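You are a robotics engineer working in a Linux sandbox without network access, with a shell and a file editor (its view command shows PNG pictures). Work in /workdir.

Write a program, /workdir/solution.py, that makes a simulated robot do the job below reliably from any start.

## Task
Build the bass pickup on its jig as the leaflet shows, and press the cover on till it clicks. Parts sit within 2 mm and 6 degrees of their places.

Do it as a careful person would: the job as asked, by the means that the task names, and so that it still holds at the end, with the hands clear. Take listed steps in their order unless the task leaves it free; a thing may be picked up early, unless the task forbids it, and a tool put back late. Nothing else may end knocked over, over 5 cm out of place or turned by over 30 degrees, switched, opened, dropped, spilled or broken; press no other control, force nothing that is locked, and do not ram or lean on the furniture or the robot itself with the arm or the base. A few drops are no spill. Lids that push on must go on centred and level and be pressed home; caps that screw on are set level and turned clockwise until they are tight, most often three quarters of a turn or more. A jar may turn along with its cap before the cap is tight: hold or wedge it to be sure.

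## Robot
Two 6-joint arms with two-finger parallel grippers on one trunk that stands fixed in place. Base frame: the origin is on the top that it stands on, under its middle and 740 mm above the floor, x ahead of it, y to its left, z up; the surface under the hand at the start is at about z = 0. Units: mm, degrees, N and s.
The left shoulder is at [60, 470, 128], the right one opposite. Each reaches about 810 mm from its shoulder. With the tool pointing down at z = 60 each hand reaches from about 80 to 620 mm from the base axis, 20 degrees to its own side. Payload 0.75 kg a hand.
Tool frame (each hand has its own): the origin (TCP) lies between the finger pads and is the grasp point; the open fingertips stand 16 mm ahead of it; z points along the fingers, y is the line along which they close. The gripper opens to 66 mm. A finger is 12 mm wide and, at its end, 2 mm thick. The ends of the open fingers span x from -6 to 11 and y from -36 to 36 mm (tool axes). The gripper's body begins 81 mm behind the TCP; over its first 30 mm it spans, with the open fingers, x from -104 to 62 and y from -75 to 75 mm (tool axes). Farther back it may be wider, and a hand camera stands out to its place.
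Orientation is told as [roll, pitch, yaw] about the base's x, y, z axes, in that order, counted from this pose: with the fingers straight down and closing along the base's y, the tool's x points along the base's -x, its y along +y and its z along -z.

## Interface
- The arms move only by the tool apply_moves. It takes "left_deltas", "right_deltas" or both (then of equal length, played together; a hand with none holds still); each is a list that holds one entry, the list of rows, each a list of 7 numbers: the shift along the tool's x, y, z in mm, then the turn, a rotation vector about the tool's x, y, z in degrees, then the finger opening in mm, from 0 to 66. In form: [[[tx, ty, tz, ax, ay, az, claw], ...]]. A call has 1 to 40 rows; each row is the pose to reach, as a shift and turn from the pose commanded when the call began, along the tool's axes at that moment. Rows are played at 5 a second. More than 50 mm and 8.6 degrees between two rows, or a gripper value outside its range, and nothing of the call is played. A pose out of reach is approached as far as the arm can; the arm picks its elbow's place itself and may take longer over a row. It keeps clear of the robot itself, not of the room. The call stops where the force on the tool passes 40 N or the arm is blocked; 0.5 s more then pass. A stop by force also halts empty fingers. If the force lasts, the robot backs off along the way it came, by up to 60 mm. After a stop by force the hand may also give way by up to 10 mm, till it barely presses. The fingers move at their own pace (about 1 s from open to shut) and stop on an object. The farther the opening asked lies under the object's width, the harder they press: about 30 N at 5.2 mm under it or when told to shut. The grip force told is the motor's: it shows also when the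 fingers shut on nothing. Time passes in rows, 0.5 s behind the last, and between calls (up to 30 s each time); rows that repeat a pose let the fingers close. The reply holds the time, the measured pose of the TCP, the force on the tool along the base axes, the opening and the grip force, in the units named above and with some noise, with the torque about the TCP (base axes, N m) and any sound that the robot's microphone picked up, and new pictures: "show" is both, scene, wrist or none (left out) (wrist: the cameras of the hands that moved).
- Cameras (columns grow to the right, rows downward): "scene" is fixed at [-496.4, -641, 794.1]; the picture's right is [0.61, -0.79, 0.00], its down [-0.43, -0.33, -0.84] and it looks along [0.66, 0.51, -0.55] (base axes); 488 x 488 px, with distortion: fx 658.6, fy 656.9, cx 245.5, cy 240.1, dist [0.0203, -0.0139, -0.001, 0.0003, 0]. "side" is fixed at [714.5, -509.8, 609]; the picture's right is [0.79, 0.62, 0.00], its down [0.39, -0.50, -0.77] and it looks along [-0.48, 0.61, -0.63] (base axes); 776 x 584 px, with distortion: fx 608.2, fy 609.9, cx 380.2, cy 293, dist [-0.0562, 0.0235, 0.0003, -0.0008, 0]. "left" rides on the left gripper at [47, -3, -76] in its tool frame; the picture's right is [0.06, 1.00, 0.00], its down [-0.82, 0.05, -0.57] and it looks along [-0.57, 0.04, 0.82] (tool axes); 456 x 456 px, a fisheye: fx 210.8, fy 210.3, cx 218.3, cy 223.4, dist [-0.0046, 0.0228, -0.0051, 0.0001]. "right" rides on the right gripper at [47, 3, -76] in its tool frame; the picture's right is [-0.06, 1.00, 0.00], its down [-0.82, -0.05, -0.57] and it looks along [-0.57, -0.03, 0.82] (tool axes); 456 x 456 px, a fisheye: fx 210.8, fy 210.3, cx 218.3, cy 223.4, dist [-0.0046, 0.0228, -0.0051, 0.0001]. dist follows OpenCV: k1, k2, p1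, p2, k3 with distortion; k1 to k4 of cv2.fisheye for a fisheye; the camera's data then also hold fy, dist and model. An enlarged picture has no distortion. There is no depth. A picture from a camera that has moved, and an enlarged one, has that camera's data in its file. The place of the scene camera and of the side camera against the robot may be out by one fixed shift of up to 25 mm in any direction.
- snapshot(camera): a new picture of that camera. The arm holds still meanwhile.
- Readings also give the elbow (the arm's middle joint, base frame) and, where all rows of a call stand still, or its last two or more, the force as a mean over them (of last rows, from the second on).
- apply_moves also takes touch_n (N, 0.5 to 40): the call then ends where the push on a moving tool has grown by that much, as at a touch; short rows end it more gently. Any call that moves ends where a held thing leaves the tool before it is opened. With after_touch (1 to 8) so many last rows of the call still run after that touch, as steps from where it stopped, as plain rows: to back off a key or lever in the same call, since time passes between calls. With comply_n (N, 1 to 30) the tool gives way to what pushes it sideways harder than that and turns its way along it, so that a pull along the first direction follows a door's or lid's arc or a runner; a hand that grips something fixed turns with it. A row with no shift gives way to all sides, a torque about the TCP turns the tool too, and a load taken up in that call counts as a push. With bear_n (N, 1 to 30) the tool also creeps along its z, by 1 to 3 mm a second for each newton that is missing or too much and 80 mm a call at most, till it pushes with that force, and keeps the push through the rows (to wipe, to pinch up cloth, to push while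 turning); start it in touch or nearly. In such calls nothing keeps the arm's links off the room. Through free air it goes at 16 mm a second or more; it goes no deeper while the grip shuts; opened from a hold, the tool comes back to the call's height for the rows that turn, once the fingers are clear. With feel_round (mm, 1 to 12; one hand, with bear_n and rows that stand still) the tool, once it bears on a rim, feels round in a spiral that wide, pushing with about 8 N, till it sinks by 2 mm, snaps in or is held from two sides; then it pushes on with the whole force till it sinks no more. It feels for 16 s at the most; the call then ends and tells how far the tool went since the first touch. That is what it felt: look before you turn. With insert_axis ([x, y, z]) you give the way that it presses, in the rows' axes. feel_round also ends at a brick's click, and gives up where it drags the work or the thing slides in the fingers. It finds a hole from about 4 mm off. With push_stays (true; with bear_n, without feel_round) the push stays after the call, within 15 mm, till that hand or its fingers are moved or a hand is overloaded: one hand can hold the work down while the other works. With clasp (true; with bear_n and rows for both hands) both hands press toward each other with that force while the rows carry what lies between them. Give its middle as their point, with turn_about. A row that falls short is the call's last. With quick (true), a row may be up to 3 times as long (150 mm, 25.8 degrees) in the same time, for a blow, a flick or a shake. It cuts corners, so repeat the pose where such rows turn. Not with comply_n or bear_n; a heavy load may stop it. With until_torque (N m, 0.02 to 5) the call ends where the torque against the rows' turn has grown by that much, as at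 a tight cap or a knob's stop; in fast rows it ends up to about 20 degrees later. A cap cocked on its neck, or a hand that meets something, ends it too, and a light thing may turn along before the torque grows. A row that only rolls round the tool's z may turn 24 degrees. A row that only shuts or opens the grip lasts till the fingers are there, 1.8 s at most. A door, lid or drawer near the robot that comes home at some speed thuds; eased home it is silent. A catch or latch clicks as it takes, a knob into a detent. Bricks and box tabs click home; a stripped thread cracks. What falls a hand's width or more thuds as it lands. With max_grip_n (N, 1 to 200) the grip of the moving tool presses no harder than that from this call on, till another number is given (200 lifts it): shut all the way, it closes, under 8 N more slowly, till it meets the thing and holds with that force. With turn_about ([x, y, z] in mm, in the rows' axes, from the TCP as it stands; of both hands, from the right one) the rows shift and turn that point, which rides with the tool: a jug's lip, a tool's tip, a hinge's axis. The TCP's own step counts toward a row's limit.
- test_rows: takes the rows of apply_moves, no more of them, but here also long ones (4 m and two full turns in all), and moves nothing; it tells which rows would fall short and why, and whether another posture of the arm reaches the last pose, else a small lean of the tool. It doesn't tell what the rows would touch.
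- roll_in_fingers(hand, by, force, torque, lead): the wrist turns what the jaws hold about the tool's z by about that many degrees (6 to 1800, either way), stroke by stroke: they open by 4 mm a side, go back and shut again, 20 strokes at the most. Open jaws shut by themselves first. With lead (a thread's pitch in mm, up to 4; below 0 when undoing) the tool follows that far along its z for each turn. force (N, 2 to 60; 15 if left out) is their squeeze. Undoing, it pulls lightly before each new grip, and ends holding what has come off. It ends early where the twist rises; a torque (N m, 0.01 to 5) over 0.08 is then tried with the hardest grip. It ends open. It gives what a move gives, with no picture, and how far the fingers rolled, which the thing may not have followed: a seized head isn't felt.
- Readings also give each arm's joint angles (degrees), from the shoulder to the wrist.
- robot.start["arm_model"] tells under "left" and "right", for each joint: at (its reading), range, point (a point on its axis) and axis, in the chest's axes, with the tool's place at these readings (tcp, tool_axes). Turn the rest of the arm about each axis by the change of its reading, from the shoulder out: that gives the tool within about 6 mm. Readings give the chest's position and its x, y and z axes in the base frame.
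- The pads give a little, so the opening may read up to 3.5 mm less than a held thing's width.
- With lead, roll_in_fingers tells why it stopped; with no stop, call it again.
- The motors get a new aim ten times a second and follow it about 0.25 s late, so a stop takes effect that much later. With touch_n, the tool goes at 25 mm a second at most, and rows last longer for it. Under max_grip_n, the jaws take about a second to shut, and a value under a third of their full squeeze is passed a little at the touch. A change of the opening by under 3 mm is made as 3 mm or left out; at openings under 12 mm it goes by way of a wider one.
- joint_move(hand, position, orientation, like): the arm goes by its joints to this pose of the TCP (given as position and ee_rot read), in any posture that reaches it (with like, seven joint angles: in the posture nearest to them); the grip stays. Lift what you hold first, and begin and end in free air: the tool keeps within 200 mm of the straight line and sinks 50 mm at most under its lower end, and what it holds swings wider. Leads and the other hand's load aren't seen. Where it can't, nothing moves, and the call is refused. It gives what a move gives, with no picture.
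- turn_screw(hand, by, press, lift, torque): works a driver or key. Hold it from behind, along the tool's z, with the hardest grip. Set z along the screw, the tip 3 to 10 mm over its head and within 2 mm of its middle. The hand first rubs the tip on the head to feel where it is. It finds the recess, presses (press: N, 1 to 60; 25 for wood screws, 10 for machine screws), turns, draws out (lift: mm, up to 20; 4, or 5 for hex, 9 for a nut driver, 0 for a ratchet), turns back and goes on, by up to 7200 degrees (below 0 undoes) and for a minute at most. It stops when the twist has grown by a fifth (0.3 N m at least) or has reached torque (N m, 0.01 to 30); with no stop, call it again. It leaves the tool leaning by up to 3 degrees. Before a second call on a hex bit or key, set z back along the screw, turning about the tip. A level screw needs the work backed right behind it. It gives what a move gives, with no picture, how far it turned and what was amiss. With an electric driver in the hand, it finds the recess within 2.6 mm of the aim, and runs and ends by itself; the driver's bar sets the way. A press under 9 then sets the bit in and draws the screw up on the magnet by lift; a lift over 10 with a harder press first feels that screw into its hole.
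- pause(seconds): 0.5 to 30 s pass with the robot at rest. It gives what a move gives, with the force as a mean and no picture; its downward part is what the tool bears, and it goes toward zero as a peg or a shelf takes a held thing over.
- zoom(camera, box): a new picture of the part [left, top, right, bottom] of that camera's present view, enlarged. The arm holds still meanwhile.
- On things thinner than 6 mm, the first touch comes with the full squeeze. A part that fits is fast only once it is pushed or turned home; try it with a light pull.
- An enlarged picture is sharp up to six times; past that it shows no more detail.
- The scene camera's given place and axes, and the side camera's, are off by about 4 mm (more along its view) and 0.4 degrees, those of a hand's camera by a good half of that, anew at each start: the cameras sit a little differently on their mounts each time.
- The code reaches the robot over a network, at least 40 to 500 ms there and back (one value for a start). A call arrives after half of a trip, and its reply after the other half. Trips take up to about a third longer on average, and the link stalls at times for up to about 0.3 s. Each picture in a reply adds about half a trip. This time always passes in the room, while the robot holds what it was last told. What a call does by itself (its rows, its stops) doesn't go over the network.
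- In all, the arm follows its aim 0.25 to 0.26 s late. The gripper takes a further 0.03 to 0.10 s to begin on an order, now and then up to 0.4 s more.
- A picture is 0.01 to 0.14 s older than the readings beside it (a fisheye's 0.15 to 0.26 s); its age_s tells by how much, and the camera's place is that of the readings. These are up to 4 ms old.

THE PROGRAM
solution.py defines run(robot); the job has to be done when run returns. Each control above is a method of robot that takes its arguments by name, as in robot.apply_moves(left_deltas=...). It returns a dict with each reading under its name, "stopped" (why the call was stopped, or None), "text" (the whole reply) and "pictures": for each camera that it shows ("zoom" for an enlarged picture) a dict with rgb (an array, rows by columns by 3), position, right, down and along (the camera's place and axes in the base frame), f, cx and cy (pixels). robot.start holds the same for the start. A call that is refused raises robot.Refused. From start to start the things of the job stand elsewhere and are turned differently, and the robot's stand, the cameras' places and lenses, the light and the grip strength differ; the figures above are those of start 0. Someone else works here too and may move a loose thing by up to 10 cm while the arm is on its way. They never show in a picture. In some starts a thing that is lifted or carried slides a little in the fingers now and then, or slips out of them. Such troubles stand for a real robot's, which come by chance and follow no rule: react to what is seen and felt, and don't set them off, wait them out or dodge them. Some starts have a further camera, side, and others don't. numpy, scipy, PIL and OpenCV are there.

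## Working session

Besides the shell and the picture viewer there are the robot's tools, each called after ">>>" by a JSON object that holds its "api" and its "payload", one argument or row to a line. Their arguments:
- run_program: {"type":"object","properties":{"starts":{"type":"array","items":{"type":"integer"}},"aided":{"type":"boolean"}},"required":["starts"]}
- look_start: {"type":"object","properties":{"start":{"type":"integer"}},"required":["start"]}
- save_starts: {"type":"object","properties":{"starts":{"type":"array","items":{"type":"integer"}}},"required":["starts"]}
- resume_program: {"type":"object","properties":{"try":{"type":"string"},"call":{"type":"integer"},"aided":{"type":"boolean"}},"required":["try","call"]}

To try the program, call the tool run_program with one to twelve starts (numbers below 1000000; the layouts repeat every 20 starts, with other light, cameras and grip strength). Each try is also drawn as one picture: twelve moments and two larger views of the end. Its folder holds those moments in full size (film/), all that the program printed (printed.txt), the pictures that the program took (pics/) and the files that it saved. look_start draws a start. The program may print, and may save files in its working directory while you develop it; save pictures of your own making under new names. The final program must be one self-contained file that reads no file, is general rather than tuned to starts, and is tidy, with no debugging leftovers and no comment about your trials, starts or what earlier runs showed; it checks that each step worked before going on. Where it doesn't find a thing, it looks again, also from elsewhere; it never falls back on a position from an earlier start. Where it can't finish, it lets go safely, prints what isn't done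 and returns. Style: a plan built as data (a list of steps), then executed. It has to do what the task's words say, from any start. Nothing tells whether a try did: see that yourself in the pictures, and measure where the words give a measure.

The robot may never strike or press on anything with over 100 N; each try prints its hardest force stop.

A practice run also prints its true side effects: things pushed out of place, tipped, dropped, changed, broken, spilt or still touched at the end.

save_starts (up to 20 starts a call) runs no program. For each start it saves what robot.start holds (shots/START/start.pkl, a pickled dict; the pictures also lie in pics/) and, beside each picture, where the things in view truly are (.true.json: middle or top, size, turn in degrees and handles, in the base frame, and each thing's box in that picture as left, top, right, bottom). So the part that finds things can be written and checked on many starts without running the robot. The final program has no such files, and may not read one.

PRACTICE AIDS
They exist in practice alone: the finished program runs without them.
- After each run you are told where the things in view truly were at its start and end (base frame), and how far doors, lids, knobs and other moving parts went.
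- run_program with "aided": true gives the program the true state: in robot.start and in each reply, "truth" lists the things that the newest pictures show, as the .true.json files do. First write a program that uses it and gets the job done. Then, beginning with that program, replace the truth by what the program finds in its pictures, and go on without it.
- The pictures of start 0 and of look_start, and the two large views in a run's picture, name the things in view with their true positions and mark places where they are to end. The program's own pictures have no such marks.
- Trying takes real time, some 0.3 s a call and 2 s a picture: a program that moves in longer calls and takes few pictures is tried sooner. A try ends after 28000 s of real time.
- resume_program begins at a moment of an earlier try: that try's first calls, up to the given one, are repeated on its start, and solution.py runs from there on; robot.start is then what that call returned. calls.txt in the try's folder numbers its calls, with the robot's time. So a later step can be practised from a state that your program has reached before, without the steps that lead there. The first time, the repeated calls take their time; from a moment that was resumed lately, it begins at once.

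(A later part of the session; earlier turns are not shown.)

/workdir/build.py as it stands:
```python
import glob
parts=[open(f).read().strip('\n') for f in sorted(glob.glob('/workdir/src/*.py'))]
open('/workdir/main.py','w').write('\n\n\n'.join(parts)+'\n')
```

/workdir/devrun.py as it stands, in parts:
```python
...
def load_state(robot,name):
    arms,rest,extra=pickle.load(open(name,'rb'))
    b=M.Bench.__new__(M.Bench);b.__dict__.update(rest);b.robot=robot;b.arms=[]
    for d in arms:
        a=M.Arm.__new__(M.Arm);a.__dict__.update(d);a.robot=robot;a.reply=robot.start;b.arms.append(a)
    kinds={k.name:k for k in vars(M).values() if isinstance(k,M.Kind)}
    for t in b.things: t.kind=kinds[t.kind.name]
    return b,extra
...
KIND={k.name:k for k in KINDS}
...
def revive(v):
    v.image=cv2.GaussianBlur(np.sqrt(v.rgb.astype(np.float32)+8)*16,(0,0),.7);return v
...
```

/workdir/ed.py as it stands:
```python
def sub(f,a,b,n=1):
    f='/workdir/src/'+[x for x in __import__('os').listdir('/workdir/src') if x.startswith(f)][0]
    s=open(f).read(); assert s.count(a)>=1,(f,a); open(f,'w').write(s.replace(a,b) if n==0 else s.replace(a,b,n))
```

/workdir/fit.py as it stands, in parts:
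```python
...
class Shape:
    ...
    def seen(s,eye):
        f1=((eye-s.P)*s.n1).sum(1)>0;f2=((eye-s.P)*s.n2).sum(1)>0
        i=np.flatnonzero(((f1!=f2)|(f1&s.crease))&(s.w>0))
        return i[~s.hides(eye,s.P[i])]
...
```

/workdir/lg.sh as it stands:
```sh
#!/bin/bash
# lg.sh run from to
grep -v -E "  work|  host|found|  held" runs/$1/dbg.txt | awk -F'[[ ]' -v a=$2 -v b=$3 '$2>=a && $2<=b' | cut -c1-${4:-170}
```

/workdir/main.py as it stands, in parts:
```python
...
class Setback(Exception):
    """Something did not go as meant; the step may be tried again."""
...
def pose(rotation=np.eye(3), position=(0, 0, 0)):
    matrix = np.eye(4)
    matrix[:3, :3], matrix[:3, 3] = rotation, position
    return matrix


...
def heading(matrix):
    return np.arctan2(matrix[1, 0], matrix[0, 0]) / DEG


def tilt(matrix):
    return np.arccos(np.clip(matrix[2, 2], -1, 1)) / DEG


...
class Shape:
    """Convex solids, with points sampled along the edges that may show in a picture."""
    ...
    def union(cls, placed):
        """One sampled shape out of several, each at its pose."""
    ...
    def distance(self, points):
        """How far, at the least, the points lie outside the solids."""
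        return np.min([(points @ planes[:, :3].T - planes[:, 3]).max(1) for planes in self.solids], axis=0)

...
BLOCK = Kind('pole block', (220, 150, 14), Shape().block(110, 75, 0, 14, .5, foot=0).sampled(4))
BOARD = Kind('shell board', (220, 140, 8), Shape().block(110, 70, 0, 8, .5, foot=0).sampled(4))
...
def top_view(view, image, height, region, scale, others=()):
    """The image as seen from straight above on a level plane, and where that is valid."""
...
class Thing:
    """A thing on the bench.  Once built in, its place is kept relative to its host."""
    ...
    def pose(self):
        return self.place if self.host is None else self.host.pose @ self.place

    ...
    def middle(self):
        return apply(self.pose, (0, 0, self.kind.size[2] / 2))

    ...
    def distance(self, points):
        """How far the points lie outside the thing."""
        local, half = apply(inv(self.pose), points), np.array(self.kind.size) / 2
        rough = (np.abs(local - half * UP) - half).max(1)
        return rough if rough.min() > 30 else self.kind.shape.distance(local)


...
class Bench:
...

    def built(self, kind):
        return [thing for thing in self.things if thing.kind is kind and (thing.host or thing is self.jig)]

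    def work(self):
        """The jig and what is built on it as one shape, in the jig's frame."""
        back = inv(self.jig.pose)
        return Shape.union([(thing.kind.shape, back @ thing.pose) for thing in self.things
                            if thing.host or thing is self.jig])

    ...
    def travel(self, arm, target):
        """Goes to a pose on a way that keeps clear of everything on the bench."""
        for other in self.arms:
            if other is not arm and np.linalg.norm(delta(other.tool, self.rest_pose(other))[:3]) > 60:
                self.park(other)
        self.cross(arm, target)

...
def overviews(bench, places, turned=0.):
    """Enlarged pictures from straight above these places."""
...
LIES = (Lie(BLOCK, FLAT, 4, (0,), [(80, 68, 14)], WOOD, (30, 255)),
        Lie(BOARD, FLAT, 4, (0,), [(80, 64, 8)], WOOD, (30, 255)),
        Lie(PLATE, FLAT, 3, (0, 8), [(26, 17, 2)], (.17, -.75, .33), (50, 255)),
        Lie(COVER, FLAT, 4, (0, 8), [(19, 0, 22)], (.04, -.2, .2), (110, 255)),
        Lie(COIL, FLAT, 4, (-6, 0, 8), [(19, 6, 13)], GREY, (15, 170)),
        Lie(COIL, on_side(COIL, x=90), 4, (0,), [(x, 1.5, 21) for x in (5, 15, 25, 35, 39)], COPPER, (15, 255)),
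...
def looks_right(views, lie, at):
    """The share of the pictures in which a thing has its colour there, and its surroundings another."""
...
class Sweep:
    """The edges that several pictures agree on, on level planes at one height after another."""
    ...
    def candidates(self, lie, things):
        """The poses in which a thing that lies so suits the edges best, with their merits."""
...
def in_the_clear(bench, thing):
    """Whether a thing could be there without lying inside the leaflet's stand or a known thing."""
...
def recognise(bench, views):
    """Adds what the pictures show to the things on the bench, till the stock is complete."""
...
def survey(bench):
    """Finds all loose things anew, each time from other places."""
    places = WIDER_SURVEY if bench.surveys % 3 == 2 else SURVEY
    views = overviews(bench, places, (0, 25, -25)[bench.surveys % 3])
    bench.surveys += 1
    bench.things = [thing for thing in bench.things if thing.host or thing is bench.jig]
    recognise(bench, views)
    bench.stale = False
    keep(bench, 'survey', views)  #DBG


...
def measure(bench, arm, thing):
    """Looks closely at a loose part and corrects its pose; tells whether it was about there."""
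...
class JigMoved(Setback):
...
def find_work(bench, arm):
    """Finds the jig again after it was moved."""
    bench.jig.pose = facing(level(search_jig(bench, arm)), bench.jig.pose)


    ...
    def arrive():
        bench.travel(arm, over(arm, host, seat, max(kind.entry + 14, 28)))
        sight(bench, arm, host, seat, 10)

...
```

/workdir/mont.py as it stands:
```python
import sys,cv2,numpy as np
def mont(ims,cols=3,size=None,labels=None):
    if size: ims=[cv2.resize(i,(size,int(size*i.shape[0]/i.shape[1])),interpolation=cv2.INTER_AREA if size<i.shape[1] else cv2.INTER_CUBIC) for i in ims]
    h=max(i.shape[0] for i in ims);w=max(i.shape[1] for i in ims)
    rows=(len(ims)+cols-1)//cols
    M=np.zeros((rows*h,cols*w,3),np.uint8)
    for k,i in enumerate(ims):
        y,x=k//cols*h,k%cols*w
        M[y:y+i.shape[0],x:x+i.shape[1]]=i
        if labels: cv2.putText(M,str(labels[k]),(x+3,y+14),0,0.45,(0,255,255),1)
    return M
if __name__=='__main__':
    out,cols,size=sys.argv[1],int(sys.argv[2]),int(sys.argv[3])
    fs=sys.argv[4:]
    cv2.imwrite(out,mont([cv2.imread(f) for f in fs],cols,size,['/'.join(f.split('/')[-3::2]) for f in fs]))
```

```bash
cd /workdir; grep -n -E "FAULT|SETBACK|spot|see |cross" runs/027_start201/dbg.txt | awk -F'[[ ]' '$2>100' | cut -c1-150 | head -50; echo; grep -A14 -E "FAULT" runs/027_start204/dbg.txt | grep -v -E "found (pole block|shell|cover|base)|  work|  host" | tail -32 | cut -c1-190; tail -12 runs/027_start204/dbg.txt | cut -c1-190; echo; tail -16 runs/027_start215/dbg.txt | cut -c1-190
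```

```text
104:[131 286s] spot None [466.  64.]
105:[133 289s] spot None [466.  64.]
106:[135 292s] spot None [466.  64.]
107:[137 295s] spot None [466.  64.]
108:[139 298s] spot (array([295.,  42.,  -2.]), 1) [466.  64.]
109:[140 298s] see 0.57 [295.27  40.97  -0.9 ] 0.28
152:[186 388s] cross right 16.69 0
175:[205 415s] FAULT ('jig', 'coil 2', (-30, 60, -25))
180:[214 432s] cross right 15.0 0
183:[219 440s] spot (array([295.,  40.,  -1.]), 0) [466.  64.]
184:[220 440s] see 0.53 [295.03  40.3   -0.48] 0.77
185:[222 444s] spot None [466.  64.]
186:[224 450s] spot (array([295.,  40.,  -1.]), 0) [466.  64.]
187:[225 450s] see 0.68 [294.99  40.17  -0.53] 0.64
188:[225 450s] cross right 15.0 0
211:[246 487s] cross right 14.0 0
230:[260 509s] FAULT ('jig', 'pole 2 in coil 1', (12, 15, 5))
237:[270 530s] cross right 12.64 0
238:[272 535s] spot (array([296.,  40.,  -1.]), 2) [466.  64.]
239:[273 535s] see 0.69 [295.36  40.55  -0.3 ] 1.45
240:[273 535s] cross right 14.0 0
297:[324 632s] cross right 12.03 0
320:[344 668s] cross right 14.0 0
343:[365 706s] cross right 12.13 0
406:[423 808s] FAULT ('jig', 'cover', (19, 0, 0))
413:[434 838s] cross left 15.14 0
414:[436 844s] spot None [466.  64.]
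415:[438 845s] spot None [466.  64.]
416:[440 848s] spot None [466.  64.]
417:[442 852s] spot None [466.  64.]
418:[444 860s] spot None [466.  64.]
419:[444 860s] SETBACK cover over the coils the jig is nowhere to be seen
427:[462 900s] cross left 13.96 0
428:[464 905s] spot None [466.  64.]
429:[466 907s] spot None [466.  64.]
430:[468 910s] spot None [466.  64.]
431:[470 913s] spot None [466.  64.]
432:[472 921s] spot None [466.  64.]
433:[472 921s] SETBACK cover over the coils the jig is nowhere to be seen
441:[490 962s] cross left 14.26 0
442:[492 967s] spot None [466.  64.]
443:[494 969s] spot None [466.  64.]
444:[496 971s] spot None [466.  64.]
445:[498 975s] spot None [466.  64.]
446:[500 983s] spot None [466.  64.]
447:[500 983s] SETBACK cover over the coils the jig is nowhere to be seen
455:[518 1023s] cross left 13.5 0
456:[520 1028s] spot None [466.  64.]
457:[522 1030s] spot None [466.  64.]
458:[524 1032s] spot None [466.  64.]

[212 458s] FAULT ('drop', 'pole 1 in coil 1', (8, 5, 0))
[216 466s] SETBACK pole 1 in coil 1 injected drop
--
[398 839s] FAULT ('drop', 'pole 2 in coil 2', (-12, 9, 0))
[402 847s] SETBACK pole 2 in coil 2 injected drop
[404 855s] cross left 8.54 0
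[406 859s] cross left 9.67 0
[414 872s] cross left 4.0 21
[414 872s] SETBACK pole 2 in coil 2 the left arm has no free way
[414 872s] cross left 8.54 0
[416 878s] cross left 9.76 0
[424 891s] cross left 4.0 21
[424 891s] SETBACK pole 2 in coil 2 the left arm has no free way
[424 891s] cross left 8.54 0
[426 898s] cross left 9.8 0
[434 911s] cross left 4.0 21
[434 911s] SETBACK pole 2 in coil 2 the left arm has no free way
[434 911s] cross left 8.54 0
[424 891s] cross left 8.54 0
[426 898s] cross left 9.8 0
[434 911s] cross left 4.0 21
[434 911s] SETBACK pole 2 in coil 2 the left arm has no free way
[434 911s] cross left 8.54 0
[436 917s] cross left 10.19 0
[444 930s] cross left 4.0 21
[444 930s] SETBACK pole 2 in coil 2 the left arm has no free way
[444 930s] cross left 8.54 0
[446 937s] cross left 9.7 0
[454 950s] cross left 4.0 21
[454 950s] SETBACK pole 2 in coil 2 the left arm has no free way

[210 419s] found pole 0.13 [ 334.   -249.      4.75] 90.0 False
[210 419s] found pole 0.13 [314.   28.   37.5] 0.0 False
[210 419s] found pole 0.13 [ 361.   -251.      4.75] 90.0 False
[210 419s] found pole 0.13 [207.   20.   37.5] 0.0 False
[210 419s] found pole 0.12 [181.  -32.   27.5] 0.0 False
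[210 419s] found pole 0.12 [221.   -6.   39.5] 0.0 False
[210 419s] found pole 0.12 [292.    0.   39.5] 0.0 False
[210 419s] SETBACK ferrite bar between the lugs no loose ferrite bar is to be seen
[219 464s] cross left 4.0 21
[219 464s] SETBACK ferrite bar between the lugs the left arm has no free way
[227 477s] cross left 4.0 21
[227 477s] SETBACK ferrite bar between the lugs the left arm has no free way
[235 490s] cross left 4.0 21
[235 490s] SETBACK ferrite bar between the lugs the left arm has no free way
[243 504s] cross left 4.0 21
[243 504s] SETBACK ferrite bar between the lugs the left arm has no free way
```

```bash
cd /workdir; python - <<'E'
from ed import sub
sub('a_','''    """Something did not go as meant; the step may be tried again."""
''','''    """Something did not go as meant; the step may be tried again."""


class NoWay(Setback):
    """An arm cannot get to a pose without coming too near to something."""


class JigMoved(Setback):
    """The jig is not where it was last seen."""
''')
sub('k_','''class JigMoved(Setback):
    """The jig is not where it was last seen."""


''','')
sub('f_','''        best, most = None, 4.
''','''        best, most = None, -np.inf
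''')
sub('f_','''                if min(rooms) > most:
                    best, most = way, min(rooms)
                if min(rooms) > min(17, max(rooms[0], 8) - 2, max(rooms[-1], 8) - 2) and most > 4:
                    break
''','''                if min(rooms) > max(most, min(4, rooms[0] - 1)):
                    best, most = way, min(rooms)
                if most > min(17, max(rooms[0], 8) - 2, max(rooms[-1], 8) - 2):
                    break
''')
sub('f_',"raise Setback(f'the {arm.hand} arm has no free way')","raise NoWay(f'the {arm.hand} arm has no free way')")
sub('d_',"raise Setback(f'the {self.hand} arm cannot reach far enough')","raise NoWay(f'the {self.hand} arm cannot reach far enough')")
sub('f_','''    def cross(self, arm, target):
''','''    def try_travel(self, arm, target):
        """Goes to a pose if there is a free way; tells whether there was."""
        try:
            self.travel(arm, target)
        except NoWay:
            return False
        return True

    def cross(self, arm, target):
        """Takes the first way that has room enough, or else the one with the most."""
''')
sub('h_','''        if cost < 120:
            bench.travel(arm, tool)
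            views.append''','''        if cost < 120 and bench.try_travel(arm, tool):
            views.append''')
sub('h_','''    places = WIDER_SURVEY if bench.surveys % 3 == 2 else SURVEY
    views = overviews(bench, places, (0, 25, -25)[bench.surveys % 3])
    bench.surveys += 1
''','''    bench.surveys += 1
    views = overviews(bench, *((WIDER_SURVEY, -25), (SURVEY, 0), (SURVEY, 25))[bench.surveys % 3])
''')
sub('g_','''    bench.travel(arm, tool)
    bench.glances.append''','''    if not bench.try_travel(arm, tool):
        return None
    bench.glances.append''')
sub('k_','''    if strain < 40:
        bench.travel(arm, tool)
''','''    if strain < 40:
        bench.try_travel(arm, tool)
''')
sub('j_','''        bench.travel(arm, tool)
        if measure(bench, arm, thing):
            break
    return move
''','''        if not bench.try_travel(arm, tool):
            bench.awkward.append(thing.pose @ move.hold.tool)
        elif measure(bench, arm, thing):
            return move
    raise Setback(f'no hand gets a steady view of the {thing.kind.name}')
''')
sub('j_','''    for _ in range(3):
        move = plan_move''','''    for _ in range(5):
        move = plan_move''')
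sub('k_','''def find_work(bench, arm):
    """Finds the jig again after it was moved."""
    bench.jig.pose''','''def find_work(bench):
    """Finds the jig again after it was moved, with a hand that is empty."""
    arm = next(arm for arm in bench.arms if arm.load is None)
    arm.opening = OPEN
    bench.jig.pose''')
sub('k_',"find_work(bench, arm)\n        arrive()","find_work(bench)\n        arrive()")
sub('l_',"find_work(bench, bench.arms[0])","find_work(bench)")
sub('h_','''    return all(other.distance(core + 6 * UP * (other.kind in (BLOCK, BOARD))).min() > 1.5 for other in bench.things)
''','''    return all(other.distance(core + 6 * UP * bench.bears(other) * (other.kind is not thing.kind)).min() > 1.5
               for other in bench.things)
''')
E
grep -n "supports" src/*.py
```

```text
src/h_survey.py:168:        supports = [thing for thing in bench.things
src/h_survey.py:172:            clear = (item for item in sweep.candidates(lie, supports) if in_the_clear(bench, Thing(kind, item[1])))
```

```bash
cd /workdir; python - <<'E'
from ed import sub
sub('h_','''        supports = [thing for thing in bench.things
                    if thing.kind in (BLOCK, BOARD) or bench.dropped and (thing.host or thing is bench.jig)]
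''','''        supports = [thing for thing in bench.things if bench.bears(thing)]
''')
sub('h_',"if thing.host or thing is bench.jig]","if bench.is_built(thing)]")
sub('f_','''    def built(self, kind):
        return [thing for thing in self.things if thing.kind is kind and (thing.host or thing is self.jig)]
''','''    def is_built(self, thing):
        return thing.host is not None or thing is self.jig

    def built(self, kind):
        return [thing for thing in self.things if thing.kind is kind and self.is_built(thing)]

    def bears(self, thing):
        """Whether loose parts may lie on a thing."""
        return thing.kind in (BLOCK, BOARD) or self.dropped and self.is_built(thing)
''')
sub('f_','''        return Shape.union([(thing.kind.shape, back @ thing.pose) for thing in self.things
                            if thing.host or thing is self.jig])''','''        return Shape.union([(thing.kind.shape, back @ thing.pose) for thing in self.things if self.is_built(thing)])''')
E
python build.py; cat > an23.py <<'E'
import sys,glob
from devrun import *
from main import *
class Rb: start={}
b,ex=load_state(Rb(),sys.argv[1]);views=[revive(v) for v in ex[0]]
b.things=[t for t in b.things if b.is_built(t)]
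M.dbg=lambda *a:print(*[np.round(x,2) if isinstance(x,float) else x for x in a]) if a[1] in sys.argv[2:] and a[2]>.15 else 0
print(b.dropped);recognise(b,views)
E
ls runs/027_start215/*survey* runs/027_start204/*survey*; python an23.py runs/027_start215/s0210_survey.pkl 'ferrite bar' pole coil;  python an23.py $(ls runs/027_start204/*survey* | tail -1) pole coil
```

```text
runs/027_start204/s0114_survey.pkl
runs/027_start204/s0274_survey.pkl
runs/027_start215/s0118_survey.pkl
runs/027_start215/s0210_survey.pkl
True
found coil 0.61 [ 292.  -167.    20.5] 0.0 True
found coil 0.51 [ 327.  -237.    20.5] 0.0 True
found pole 0.58 [ 236.  -112.    17.5] 0.0 True
found pole 0.58 [ 236.  -148.    17.5] 0.0 True
found pole 0.56 [ 193.  -220.    17.5] 0.0 True
found pole 0.56 [ 235.  -184.    17.5] 0.0 True
found pole 0.55 [239.  -80.   11.5] 0.0 True
found pole 0.52 [ 135.  -171.    11.5] 0.0 True
found pole 0.5 [139.  -87.   11.5] 0.0 True
found pole 0.45 [ 247.  -249.    11.5] 0.0 True
found pole 0.31 [208.   38.   39.5] 0.0 False
found pole 0.26 [302.    1.   39.5] 0.0 False
found pole 0.2 [210.   -4.   39.5] 0.0 False
found pole 0.19 [319.    21.    20.75] 90.0 False
found pole 0.18 [290.   45.   39.5] 0.0 False
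found pole 0.16 [301.   42.   39.5] 0.0 False
found pole 0.15 [210.   25.   39.5] 0.0 False
True
found pole 0.63 [189.   86.   58.5] 0.0 True
found pole 0.56 [ 240.  -146.    17.5] 0.0 True
found pole 0.56 [377.  -76.   11.5] 0.0 True
found pole 0.54 [ 241.  -110.    17.5] 0.0 True
found pole 0.51 [ 241.  -182.    17.5] 0.0 True
found pole 0.51 [ 235.  -245.    11.5] 0.0 True
found pole 0.47 [ 384.  -186.    11.5] 0.0 True
found pole 0.45 [ 144.  -185.    11.5] 0.0 True
found pole 0.16 [ 173.   -136.     18.75] 90.0 False
```

```bash
cd /workdir; cat > an24.py <<'E'
import sys,glob
from devrun import *
from main import *
class Rb: start={}
f=sys.argv[1];p=np.array(eval(sys.argv[2]));K=KIND[sys.argv[3]]
b,ex=load_state(Rb(),f);views=[revive(v) for v in ex[0]]
b.things=[t for t in b.things if b.bears(t)];print(b.jig.middle)
for arm in b.arms:
    own=[v for v in views if v.arm==arm.hand];sw=Sweep(own)
    for lie in LIES:
        if lie.kind is K:
            for k,(m,at) in enumerate(sw.candidates(lie,b.things)[:60]):
                t=Thing(K,at)
                if np.linalg.norm(t.middle[:2]-p)<9: print(arm.hand,k,round(m,2),t.middle,round(heading(at)),round(tilt(at)),in_the_clear(b,t),round(looks_right(own,lie,at),2))
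L=[]
for v in views:
    im,val=top_view(v,v.rgb,34,(p-60,p+60),2)
    if val[120,120]: L.append((np.hypot(*(v.pose[:2,3]-p)),im))
cv2.imwrite('v/an16.png',np.hstack([im for _,im in sorted(L,key=lambda a:a[0])[:5]])[...,::-1])
E
python an24.py runs/027_start215/s0210_survey.pkl 256,32 'ferrite bar'
```

```text
[256.21  20.41  16.91]
left 20 0.42 [256.  34.  31.] 4 0 True 1.0
```

View /workdir/v/an16.png

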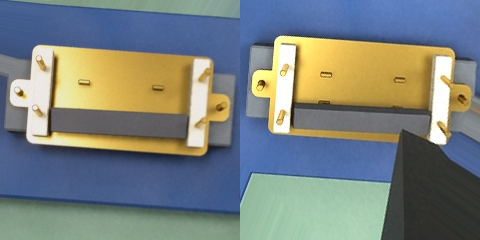

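```bash
cd /workdir; python - <<'E'
from ed import sub
sub('h_',"itertools.islice(clear, 8 + 4 * count)","itertools.islice(clear, 40)")
E
python build.py; time python an23.py runs/027_start215/s0210_survey.pkl 'ferrite bar' coil cover baseplate; export OMP_NUM_THREADS=1; (python det4.py runs/026_start{113,102,103,105} > v/d1.txt 2>&1 &) ; timeout 570 python det4.py runs/020_start{26,48} runs/021_start{22,33} > v/d2.txt 2>&1; sleep 10; cat v/d1.txt v/d2.txt | cut -c1-220
```

```text
True
found cover 0.77 [332. 252.  19.] 0.0 True
found coil 0.61 [ 292.  -167.    20.5] 0.0 True
found coil 0.51 [ 327.  -237.    20.5] 0.0 True
found coil 0.16 [254.   40.   34.5] 0.0 False
found ferrite bar 0.42 [256.  34.  31.] 0.0 True
found ferrite bar 0.18 [ 278. -244.    6.] 90.0 False
026_start113: | board .80 (0.33) | baseplate .38 (0.15) | cover .66 | coil .51 .51 | bar .60 (0.20) | pole .55 .55 .51 .51 .49 .35 .34 .27 (0.13) 34s
026_start102: | block .45 (0.30) | baseplate .43 (0.17) | cover .68 | coil .61 .59 | bar .57 (0.40) | pole .60 .55 .55 .55 .48 .46 .46 .41 (0.17) 34s
026_start103: | block .58 (0.29) | baseplate .41 (0.16) | cover .52 (0.16) | coil .57 .47 (0.16) | bar .57 | pole .63 .61 .60 .58 .58 .50 .46 .41 34s
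026_start105: | block .73 (0.45) | board .57 (0.35) | baseplate .34 (0.14) | cover .69 | coil .61 .55 | bar .59 (0.13) | pole .55 .55 .48 .47 .45 .45 .33 .27 33s
020_start26: | board .70 (0.35) | baseplate .40 (0.17) | cover .70 | coil .62 .57 (0.13) | bar .65 (0.15) | pole .50 .50 .48 .44 .43 .42 .39 .38 (0.14) 36s
020_start48: | block .75 (0.37) | board .65 (0.35) | baseplate .43 (0.13) | cover .71 (0.13) | coil .62 .42 | bar .58 | pole .59 .57 .55 .54 .53 .52 .51 .46 (0.15) 31s
021_start22: | block .45 (0.24) | baseplate .38 (0.15) | cover .64 (0.14) | coil .62 .61 | bar .58 (0.25) | pole .61 .58 .57 .53 .50 .48 .46 .40 (0.18) 32s
021_start33: | board .77 (0.35) | baseplate .31 | cover .65 | coil .51 .48 (0.12) | bar .57 (0.16) | pole .56 .53 .50 .47 .44 .40 .40 .28 (0.13) 32s
real	0m52.650s
user	0m51.395s
sys	0m1.036s
```

>>> {"api": "run_program", "payload": {
  "starts": [201,204,215]
}}

```text
start 201: the program ran to its end; ended at 732 s after 343 calls; force stops 0; side effects: none; picture: runs/028_start201/film.png
truly, at the start (base frame, mm): pickup jig middle [302.0, 42.0, 17.0], turned -82.0 degrees; brass baseplate middle [267.0, 238.0, 26.0], turned -89.0 degrees; ferrite bar middle [327.0, 239.0, 19.0], turned -89.0 degrees; copper coil middle [292.0, -104.0, 21.0], turned 29.0 degrees; copper coil middle [417.0, -111.0, 21.0], turned 85.0 degrees; steel pole middle [379.0, -77.0, 12.0], turned 17.0 degrees; steel pole middle [438.0, -255.0, 12.0], turned 14.0 degrees; steel pole middle [209.0, -82.0, 12.0], turned -80.0 degrees; steel pole middle [250.0, -219.0, 18.0], turned -90.0 degrees; steel pole middle [376.0, -249.0, 12.0], turned 120.0 degrees; steel pole middle [343.0, -250.0, 12.0], turned -50.0 degrees; steel pole middle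 [292.0, -183.0, 18.0], turned -90.0 degrees; steel pole middle [292.0, -219.0, 18.0], turned -90.0 degrees; pickup cover middle [395.0, 239.0, 19.0], turned -89.0 degrees; pole block middle [320.0, -165.0, 7.0], turned -90.0 degrees; pickup leaflet middle [563.0, 40.0, 133.0], turned -95.0 degrees
truly, at the end (base frame, mm): pickup jig middle [301.0, 42.0, 17.0], turned -81.0 degrees; brass baseplate middle [389.0, 82.0, 10.0], turned 106.0 degrees; ferrite bar middle [327.0, 239.0, 19.0], turned -90.0 degrees; copper coil middle [292.0, -104.0, 21.0], turned 29.0 degrees; copper coil middle [417.0, -111.0, 21.0], turned 85.0 degrees; steel pole middle [379.0, -77.0, 12.0], turned 17.0 degrees; steel pole middle [438.0, -255.0, 12.0], turned 14.0 degrees; steel pole middle [209.0, -82.0, 12.0], turned -80.0 degrees; steel pole middle [250.0, -219.0, 18.0], turned -90.0 degrees; steel pole middle [376.0, -249.0, 12.0], turned 120.0 degrees; steel pole middle [343.0, -250.0, 12.0], turned -50.0 degrees; steel pole middle [292.0, -183.0, 18.0], turned -90.0 degrees; steel pole middle [292.0, -219.0, 18.0], turned -90.0 degrees; pickup cover middle [395.0, 239.0, 19.0], turned -90.0 degrees; shell board middle [322.0, 239.0, 8.0], turned -90.0 degrees; pole block middle [320.0, -165.0, 7.0], turned -90.0 degrees
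baseplate on the jig: the left arm did not get there: stopped in row 17 (left hand): the held thing left the tool; the commanded pose is now the measured one
baseplate on the jig: the left arm did not get there: stopped in row 14 (left hand): the held thing left the tool; the commanded pose is now the measured one
baseplate on the jig: the fingers did not get the baseplate
baseplate on the jig: the fingers did not get the baseplate
baseplate on the jig: the fingers did not get the baseplate
baseplate on the jig: the fingers did not get the baseplate
Not done: baseplate on the jig; ferrite bar between the lugs; coil 1 on its pins; coil 2 on its pins; pole 1 in coil 1; pole 2 in coil 1; pole 3 in coil 1; pole 4 in coil 1; pole 1 in coil 2; pole 2 in coil 2; pole 3 in coil 2; pole 4 in coil 2; cover over the coils; pressing the cover home

start 204: the program ran to its end; ended at 1672 s after 757 calls; force stops 0; side effects: none; picture: runs/028_start204/film.png
truly, at the start (base frame, mm): pickup jig middle [210.0, 76.0, 17.0], turned 12.0 degrees; brass baseplate middle [215.0, 240.0, 26.0], turned -90.0 degrees; ferrite bar middle [275.0, 240.0, 19.0], turned -90.0 degrees; copper coil middle [321.0, -134.0, 21.0], turned -50.0 degrees; copper coil middle [347.0, -236.0, 21.0], turned -98.0 degrees; steel pole middle [378.0, -77.0, 12.0], turned -20.0 degrees; steel pole middle [385.0, -187.0, 12.0], turned 153.0 degrees; steel pole middle [145.0, -186.0, 12.0], turned 108.0 degrees; steel pole middle [300.0, -73.0, 12.0], turned 160.0 degrees; steel pole middle [242.0, -111.0, 18.0], turned -90.0 degrees; steel pole middle [242.0, -147.0, 18.0], turned -90.0 degrees; steel pole middle [242.0, -183.0, 18.0], turned -90.0 degrees; steel pole middle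 [237.0, -246.0, 12.0], turned 30.0 degrees; pickup cover middle [346.0, 301.0, 19.0], turned 42.0 degrees; pole block middle [270.0, -165.0, 7.0], turned -90.0 degrees; pickup leaflet middle [529.0, 55.0, 133.0], turned -90.0 degrees
truly, at the end (base frame, mm): pickup jig middle [210.0, 76.0, 17.0], turned 12.0 degrees; brass baseplate middle [210.0, 76.0, 36.0], turned -168.0 degrees; ferrite bar middle [210.0, 76.0, 31.0], turned -168.0 degrees; copper coil middle [208.0, 87.0, 41.0], turned -168.0 degrees; copper coil middle [213.0, 65.0, 41.0], turned -169.0 degrees; steel pole middle [217.0, 89.0, 40.0], turned -1.0 degrees; steel pole middle [385.0, -187.0, 12.0], turned 153.0 degrees; steel pole middle [174.0, 71.0, 52.0], turned 64.0 degrees; steel pole middle [180.0, 81.0, 40.0], turned -3.0 degrees; steel pole middle [199.0, 85.0, 40.0], turned -3.0 degrees; steel pole middle [236.0, 93.0, 40.0], turned -17.0 degrees; steel pole middle [185.0, 59.0, 40.0], turned -19.0 degrees; steel pole middle [237.0, -247.0, 12.0], turned 29.0 degrees; pickup cover middle [346.0, 301.0, 19.0], turned 42.0 degrees; shell board middle [270.0, 240.0, 8.0], turned -90.0 degrees; pole block middle [270.0, -167.0, 7.0], turned -89.0 degrees
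pole 1 in coil 1: injected drop
pole 2 in coil 2: injected drop
pole 2 in coil 2: the pole is not where it was seen
pole 2 in coil 2: the pole is not where it was seen
pole 2 in coil 2: the pole is not where it was seen
pole 2 in coil 2: the pole is not where it was seen
pole 2 in coil 2: the pole is not where it was seen
Not done: pole 2 in coil 2; pole 3 in coil 2; pole 4 in coil 2; cover over the coils; pressing the cover home

start 215: the program ran to its end; ended at 1702 s after 811 calls; force stops 0; side effects: none; picture: runs/028_start215/film.png
truly, at the start (base frame, mm): pickup jig middle [263.0, 21.0, 17.0], turned 5.0 degrees; brass baseplate middle [216.0, 212.0, 26.0], turned -72.0 degrees; ferrite bar middle [273.0, 231.0, 19.0], turned -72.0 degrees; copper coil middle [298.0, -165.0, 21.0], turned -90.0 degrees; copper coil middle [334.0, -235.0, 21.0], turned 176.0 degrees; steel pole middle [145.0, -87.0, 12.0], turned -59.0 degrees; steel pole middle [142.0, -170.0, 12.0], turned 130.0 degrees; steel pole middle [245.0, -79.0, 12.0], turned -178.0 degrees; steel pole middle [200.0, -219.0, 18.0], turned -90.0 degrees; steel pole middle [242.0, -111.0, 18.0], turned -90.0 degrees; steel pole middle [242.0, -147.0, 18.0], turned -90.0 degrees; steel pole middle [242.0, -183.0, 18.0], turned -90.0 degrees; steel pole middle [254.0, -248.0, 12.0], turned -162.0 degrees; pickup cover middle [337.0, 253.0, 19.0], turned -72.0 degrees; pole block middle [270.0, -165.0, 7.0], turned -90.0 degrees; pickup leaflet middle [516.0, 71.0, 133.0], turned -92.0 degrees
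truly, at the end (base frame, mm): pickup jig middle [263.0, 21.0, 17.0], turned 5.0 degrees; brass baseplate middle [263.0, 21.0, 36.0], turned 5.0 degrees; copper coil middle [262.0, 33.0, 41.0], turned 5.0 degrees; copper coil middle [264.0, 10.0, 41.0], turned -175.0 degrees; steel pole middle [273.0, 10.0, 40.0], turned -143.0 degrees; steel pole middle [253.0, 32.0, 40.0], turned 174.0 degrees; steel pole middle [235.0, 7.0, 40.0], turned 102.0 degrees; steel pole middle [271.0, 34.0, 40.0], turned -25.0 degrees; steel pole middle [254.0, 9.0, 40.0], turned 114.0 degrees; steel pole middle [293.0, 12.0, 40.0], turned -56.0 degrees; steel pole middle [233.0, 30.0, 40.0], turned 103.0 degrees; steel pole middle [291.0, 35.0, 40.0], turned 165.0 degrees; pickup cover middle [271.0, 54.0, 42.0], turned 169.0 degrees; shell board middle [268.0, 229.0, 8.0], turned -72.0 degrees; pole block middle [269.0, -167.0, 7.0], turned -90.0 degrees; pickup leaflet middle [518.0, 71.0, 133.0], turned -92.0 degrees
ferrite bar between the lugs: injected drop
cover over the coils: injected drop
cover over the coils: the cover is not where it was seen
cover over the coils: no loose cover is to be seen
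cover over the coils: the cover is not where it was seen
cover over the coils: the cover is not where it was seen
cover over the coils: the cover is not where it was seen
Not done: cover over the coils; pressing the cover home
```

```bash
cd /workdir; ./lg.sh 028_start201 110 400 190 | head -70; grep "found base" runs/028_start201/dbg.txt | grep True
```

```text
[118 226s] PLAN baseplate left cost 1.5 final True tool [  0.    0.    3.5   0.  -10.    0. ] open 61 from [261.75 237.43  25.6 ] to [345.33   5.94  26.  ]
[121 264s] measure baseplate 0.8 [ 1.37  0.22 -0.3   0.25  0.53 -0.02]
[124 270s] at grasp [ 0.6  -0.02 -0.12 -0.06 -0.05  0.28]
[125 272s] closed 50.1 [ 0.73 -0.13  0.06  0.01  0.05  0.08]
[130 287s] !! stopped in row 17 (left hand): the held thing left the tool; the commanded pose is now the measured one ['t: 286.8', "left joints allow a turn about the tool's z of: [160.0, -1
[130 287s] SETBACK baseplate on the jig the left arm did not get there: stopped in row 17 (left hand): the held thing left the tool; the commanded pose is now the measured one
[191 393s] PLAN baseplate left cost 11.0 final True tool [ 0.   0.  -0.3  0.   0.   0. ] open 61 from [344.83 347.44  13.85] to [345.33   5.94  26.  ]
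[194 429s] measure baseplate 0.86 [-0.02 -0.33  0.37 -0.32  0.13  0.1 ]
[199 438s] at grasp [ 0.2  -0.69 -0.04  0.19  0.05 -0.04]
[200 440s] closed 50.1 [-0.46 -0.07  0.05 -0.   -0.04  0.07]
[202 446s] !! stopped in row 14 (left hand): the held thing left the tool; the commanded pose is now the measured one ['t: 446.5', "left joints allow a turn about the tool's z of: [160.0, -1
[202 446s] SETBACK baseplate on the jig the left arm did not get there: stopped in row 14 (left hand): the held thing left the tool; the commanded pose is now the measured one
[205 451s] cross left 6.85 0
[207 457s] cross left 8.03 0
[252 539s] cross right 15.0 0
[254 542s] cross right 14.19 0
[278 577s] cross right 14.59 0
[280 580s] PLAN baseplate left cost 129.46 final False tool [0.  0.  3.5 0.  0.  0. ] open 61 from [381.25  80.13  10.13] to [210.  30.   0.]
[280 580s] cross right 15.86 0
[283 618s] measure baseplate 0.86 [ 0.71 -0.87 -0.05 -0.39  0.5  -0.01]
[292 633s] at grasp [-1.    5.42 -4.62 -0.51 -0.74 -0.42]
[292 633s] closed 60.3 [-1.    5.42 -4.62 -0.51 -0.74 -0.42]
[293 635s] SETBACK baseplate on the jig the fingers did not get the baseplate
[294 638s] PLAN baseplate left cost 129.64 final False tool [  0.    0.    3.5   0.  -20.    0. ] open 61 from [380.69  79.14  10.07] to [210.   0.   0.]
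[296 641s] measure baseplate 0.82 [ 0.08 -0.08  0.12  0.3   0.    0.11]
[307 659s] at grasp [-3.04  6.6  -5.71 -0.65 -0.89 -0.7 ]
[307 659s] closed 60.5 [-3.04  6.6  -5.71 -0.65 -0.89 -0.7 ]
[308 661s] SETBACK baseplate on the jig the fingers did not get the baseplate
[309 664s] PLAN baseplate left cost 130.29 final False tool [0.  0.  3.5 0.  0.  0. ] open 61 from [380.59  79.03  10.19] to [210.  30.   0.]
[311 672s] measure baseplate 0.82 [ 1.23 -2.06  0.24  0.32  0.71 -0.2 ]
[323 692s] at grasp [ 0.3  -2.76 -4.12  0.13  0.43 -0.13]
[323 692s] closed 60.8 [ 0.3  -2.76 -4.12  0.13  0.43 -0.13]
[324 693s] SETBACK baseplate on the jig the fingers did not get the baseplate
[325 697s] PLAN baseplate left cost 131.65 final False tool [ 0.   0.   3.5  0.  20.   0. ] open 61 from [382.26  80.9   10.45] to [180.  30.   0.]
[327 699s] measure baseplate 0.82 [ 0.02 -0.01 -0.72 -0.12 -0.16  0.14]
[339 719s] at grasp [ 3.57 -5.   -6.22  0.76  0.96 -0.43]
[339 719s] closed 60.8 [ 3.57 -5.   -6.22  0.76  0.96 -0.43]
[340 721s] SETBACK baseplate on the jig the fingers did not get the baseplate
[118 226s] found baseplate 0.45 [262. 237.  26.] 0.0 True
[191 393s] found baseplate 0.46 [344. 345.  18.] 0.0 True
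[280 580s] found baseplate 0.2 [381.  80.  10.] 0.0 True
```

View /workdir/runs/028_start201/film.png

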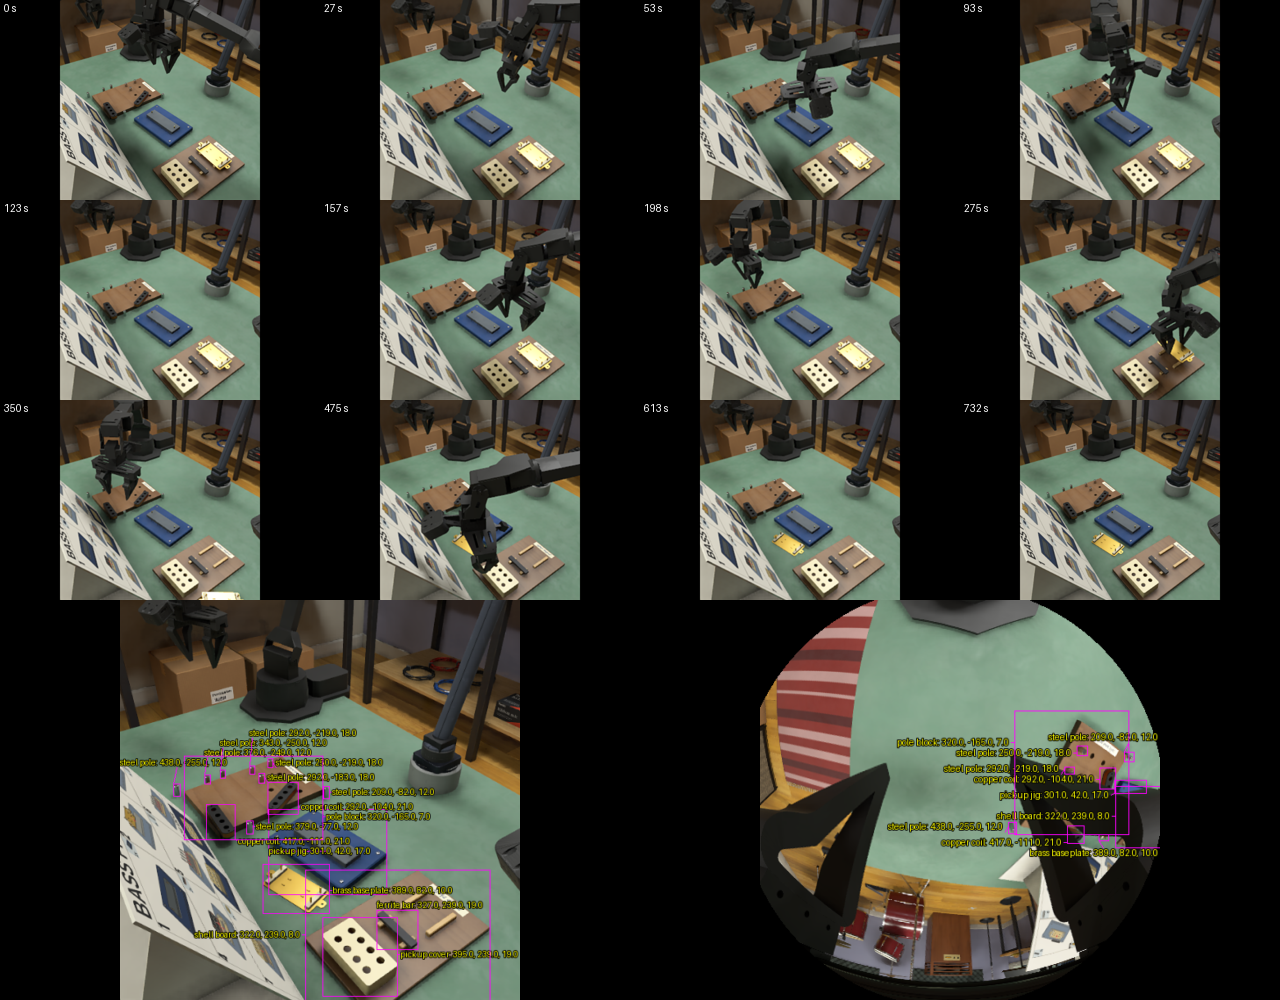

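```bash
cd /workdir; ls runs/028_start201/ | grep -E "^o01[23]|^o02" | head; awk -F'[[ ]' '$2>=124 && $2<=131' runs/028_start201/dbg.txt | cut -c1-160; cat rep.py | head -30; python rep.py runs/028_start201 125 131 | cut -c1-220; python rep.py runs/028_start201 200 203 | cut -c1-220; python mont.py v/m.png 2 600 runs/028_start201/film/07_275s.png $(ls runs/028_start201/pics/* | grep -E "zoom.*png" | sed -n '1,400p' | awk -F/ '{split($4,a,"_"); if (a[1]+0>=127 && a[1]+0<=130) print}' | head -3)
```

```text
o0121_measure.jpg
o0129_badwork.jpg
o0283_measure.jpg
o0296_measure.jpg
[124 270s] at grasp [ 0.6  -0.02 -0.12 -0.06 -0.05  0.28]
[125 272s] closed 50.1 [ 0.73 -0.13  0.06  0.01  0.05  0.08]
[129 281s]  held 0.75 [-1.11  0.22 -5.75  0.1   0.31 -0.01] f 255.8
[129 281s]  work 0.1 [-0.62  5.98 -0.25 -0.21 -0.32  2.12]
[130 287s] !! stopped in row 17 (left hand): the held thing left the tool; the commanded pose is now the measured one ['t: 286.8', "left joints allow a turn abo
[130 287s] SETBACK baseplate on the jig the left arm did not get there: stopped in row 17 (left hand): the held thing left the tool; the commanded pose is now t
import pickle,sys,numpy as np
np.set_printoptions(precision=1,suppress=True,linewidth=200)
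f=open(sys.argv[1]+'/rec.pkl','rb');pickle.load(f);n=0
a,b=int(sys.argv[2]),int(sys.argv[3])
while True:
    try: name,k,r=pickle.load(f)
    except EOFError: break
    n+=1
    if a<=n<=b:
        h='left' if 'left_deltas' in k or k.get('camera')=='left' or k.get('hand')=='left' else 'right'
        rows=k.get(h+'_deltas')
        ex=[l for l in r['text'].split('\n') if not l.startswith(('left_','right_','chest','t:'))]
        ex=[l[:int(sys.argv[4]) if len(sys.argv)>4 else 150] for l in ex if 'joints allow' not in l]
        if rows: print(n,h[0],len(rows[0]),np.array(rows[0][-1]),'pos',np.array(r[h+'_position']),'q',np.array(r[h+'_joint angles']).round().astype(int),'F',np.array(r[h+'_force']).round().astype(int),'w',r[h+'_gripper_width'],ex)
        else: print(n,name)
    if n>b: break
125 l 7 [ 0.  0.  0.  0.  0. -0.  0.] pos [266.7 238.3  27.2] q [ 52   9   0 121  -8  58 146] F [ 2 -3  8] w 50.1 []
126 l 9 [ -0.8  -3.6 -39.2   1.    1.4   0.1   0. ] pos [266.6 238.9  56.7] q [ 52   5   0 119  -7  63 145] F [-1  1 -6] w 50.1 []
127 l 30 [224.6 -85.2 -32.7  25.1   0.2 154.8   0. ] pos [351.9   7.   63.7] q [ 57  36   0  69   1  65 -11] F [1 0 3] w 50.0 []
128 zoom
129 zoom
130 l 25 [ 392.3   96.8 -196.9   -5.    10.1  -47.1    0. ] pos [338.7 364.  193.1] q [ 21 -13   0 111   0  80 -10] F [-2  0  0] w 0.0 ['heard: thud', 'stopped in row 17 (left hand): the held thing left the tool; the com
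131 l 7 [ 0.  0.  0.  0.  0. -0.  0.] pos [338.7 364.  193.1] q [ 21 -13   0 111   0  80 -10] F [-2  0  1] w 0.0 []
200 l 7 [-0. -0.  0. -0.  0.  0.  0.] pos [352.5 347.3  19.8] q [ 20   6   0 127   6  46 -21] F [-1  2  1] w 50.1 []
201 l 9 [ -5.   -0.4 -33.9  -0.4  -0.6  -0.1   0. ] pos [351.6 347.3  48.1] q [ 20   2   0 125   6  52 -20] F [-1  0 -8] w 50.1 []
202 l 19 [-200.  -279.6   18.    -2.2    4.5   31.     0. ] pos [372.5  39.4  90.1] q [ 54  38   0  59   0  83 -10] F [ 0  1 -1] w 0.0 ['stopped in row 14 (left hand): the held thing left the tool; the commanded pose is 
203 l 7 [-0.  0.  0. -0. -0. -0.  0.] pos [372.5  39.4  90.1] q [ 54  38   0  59   0  83 -10] F [-1  1  0] w 0.0 []
```

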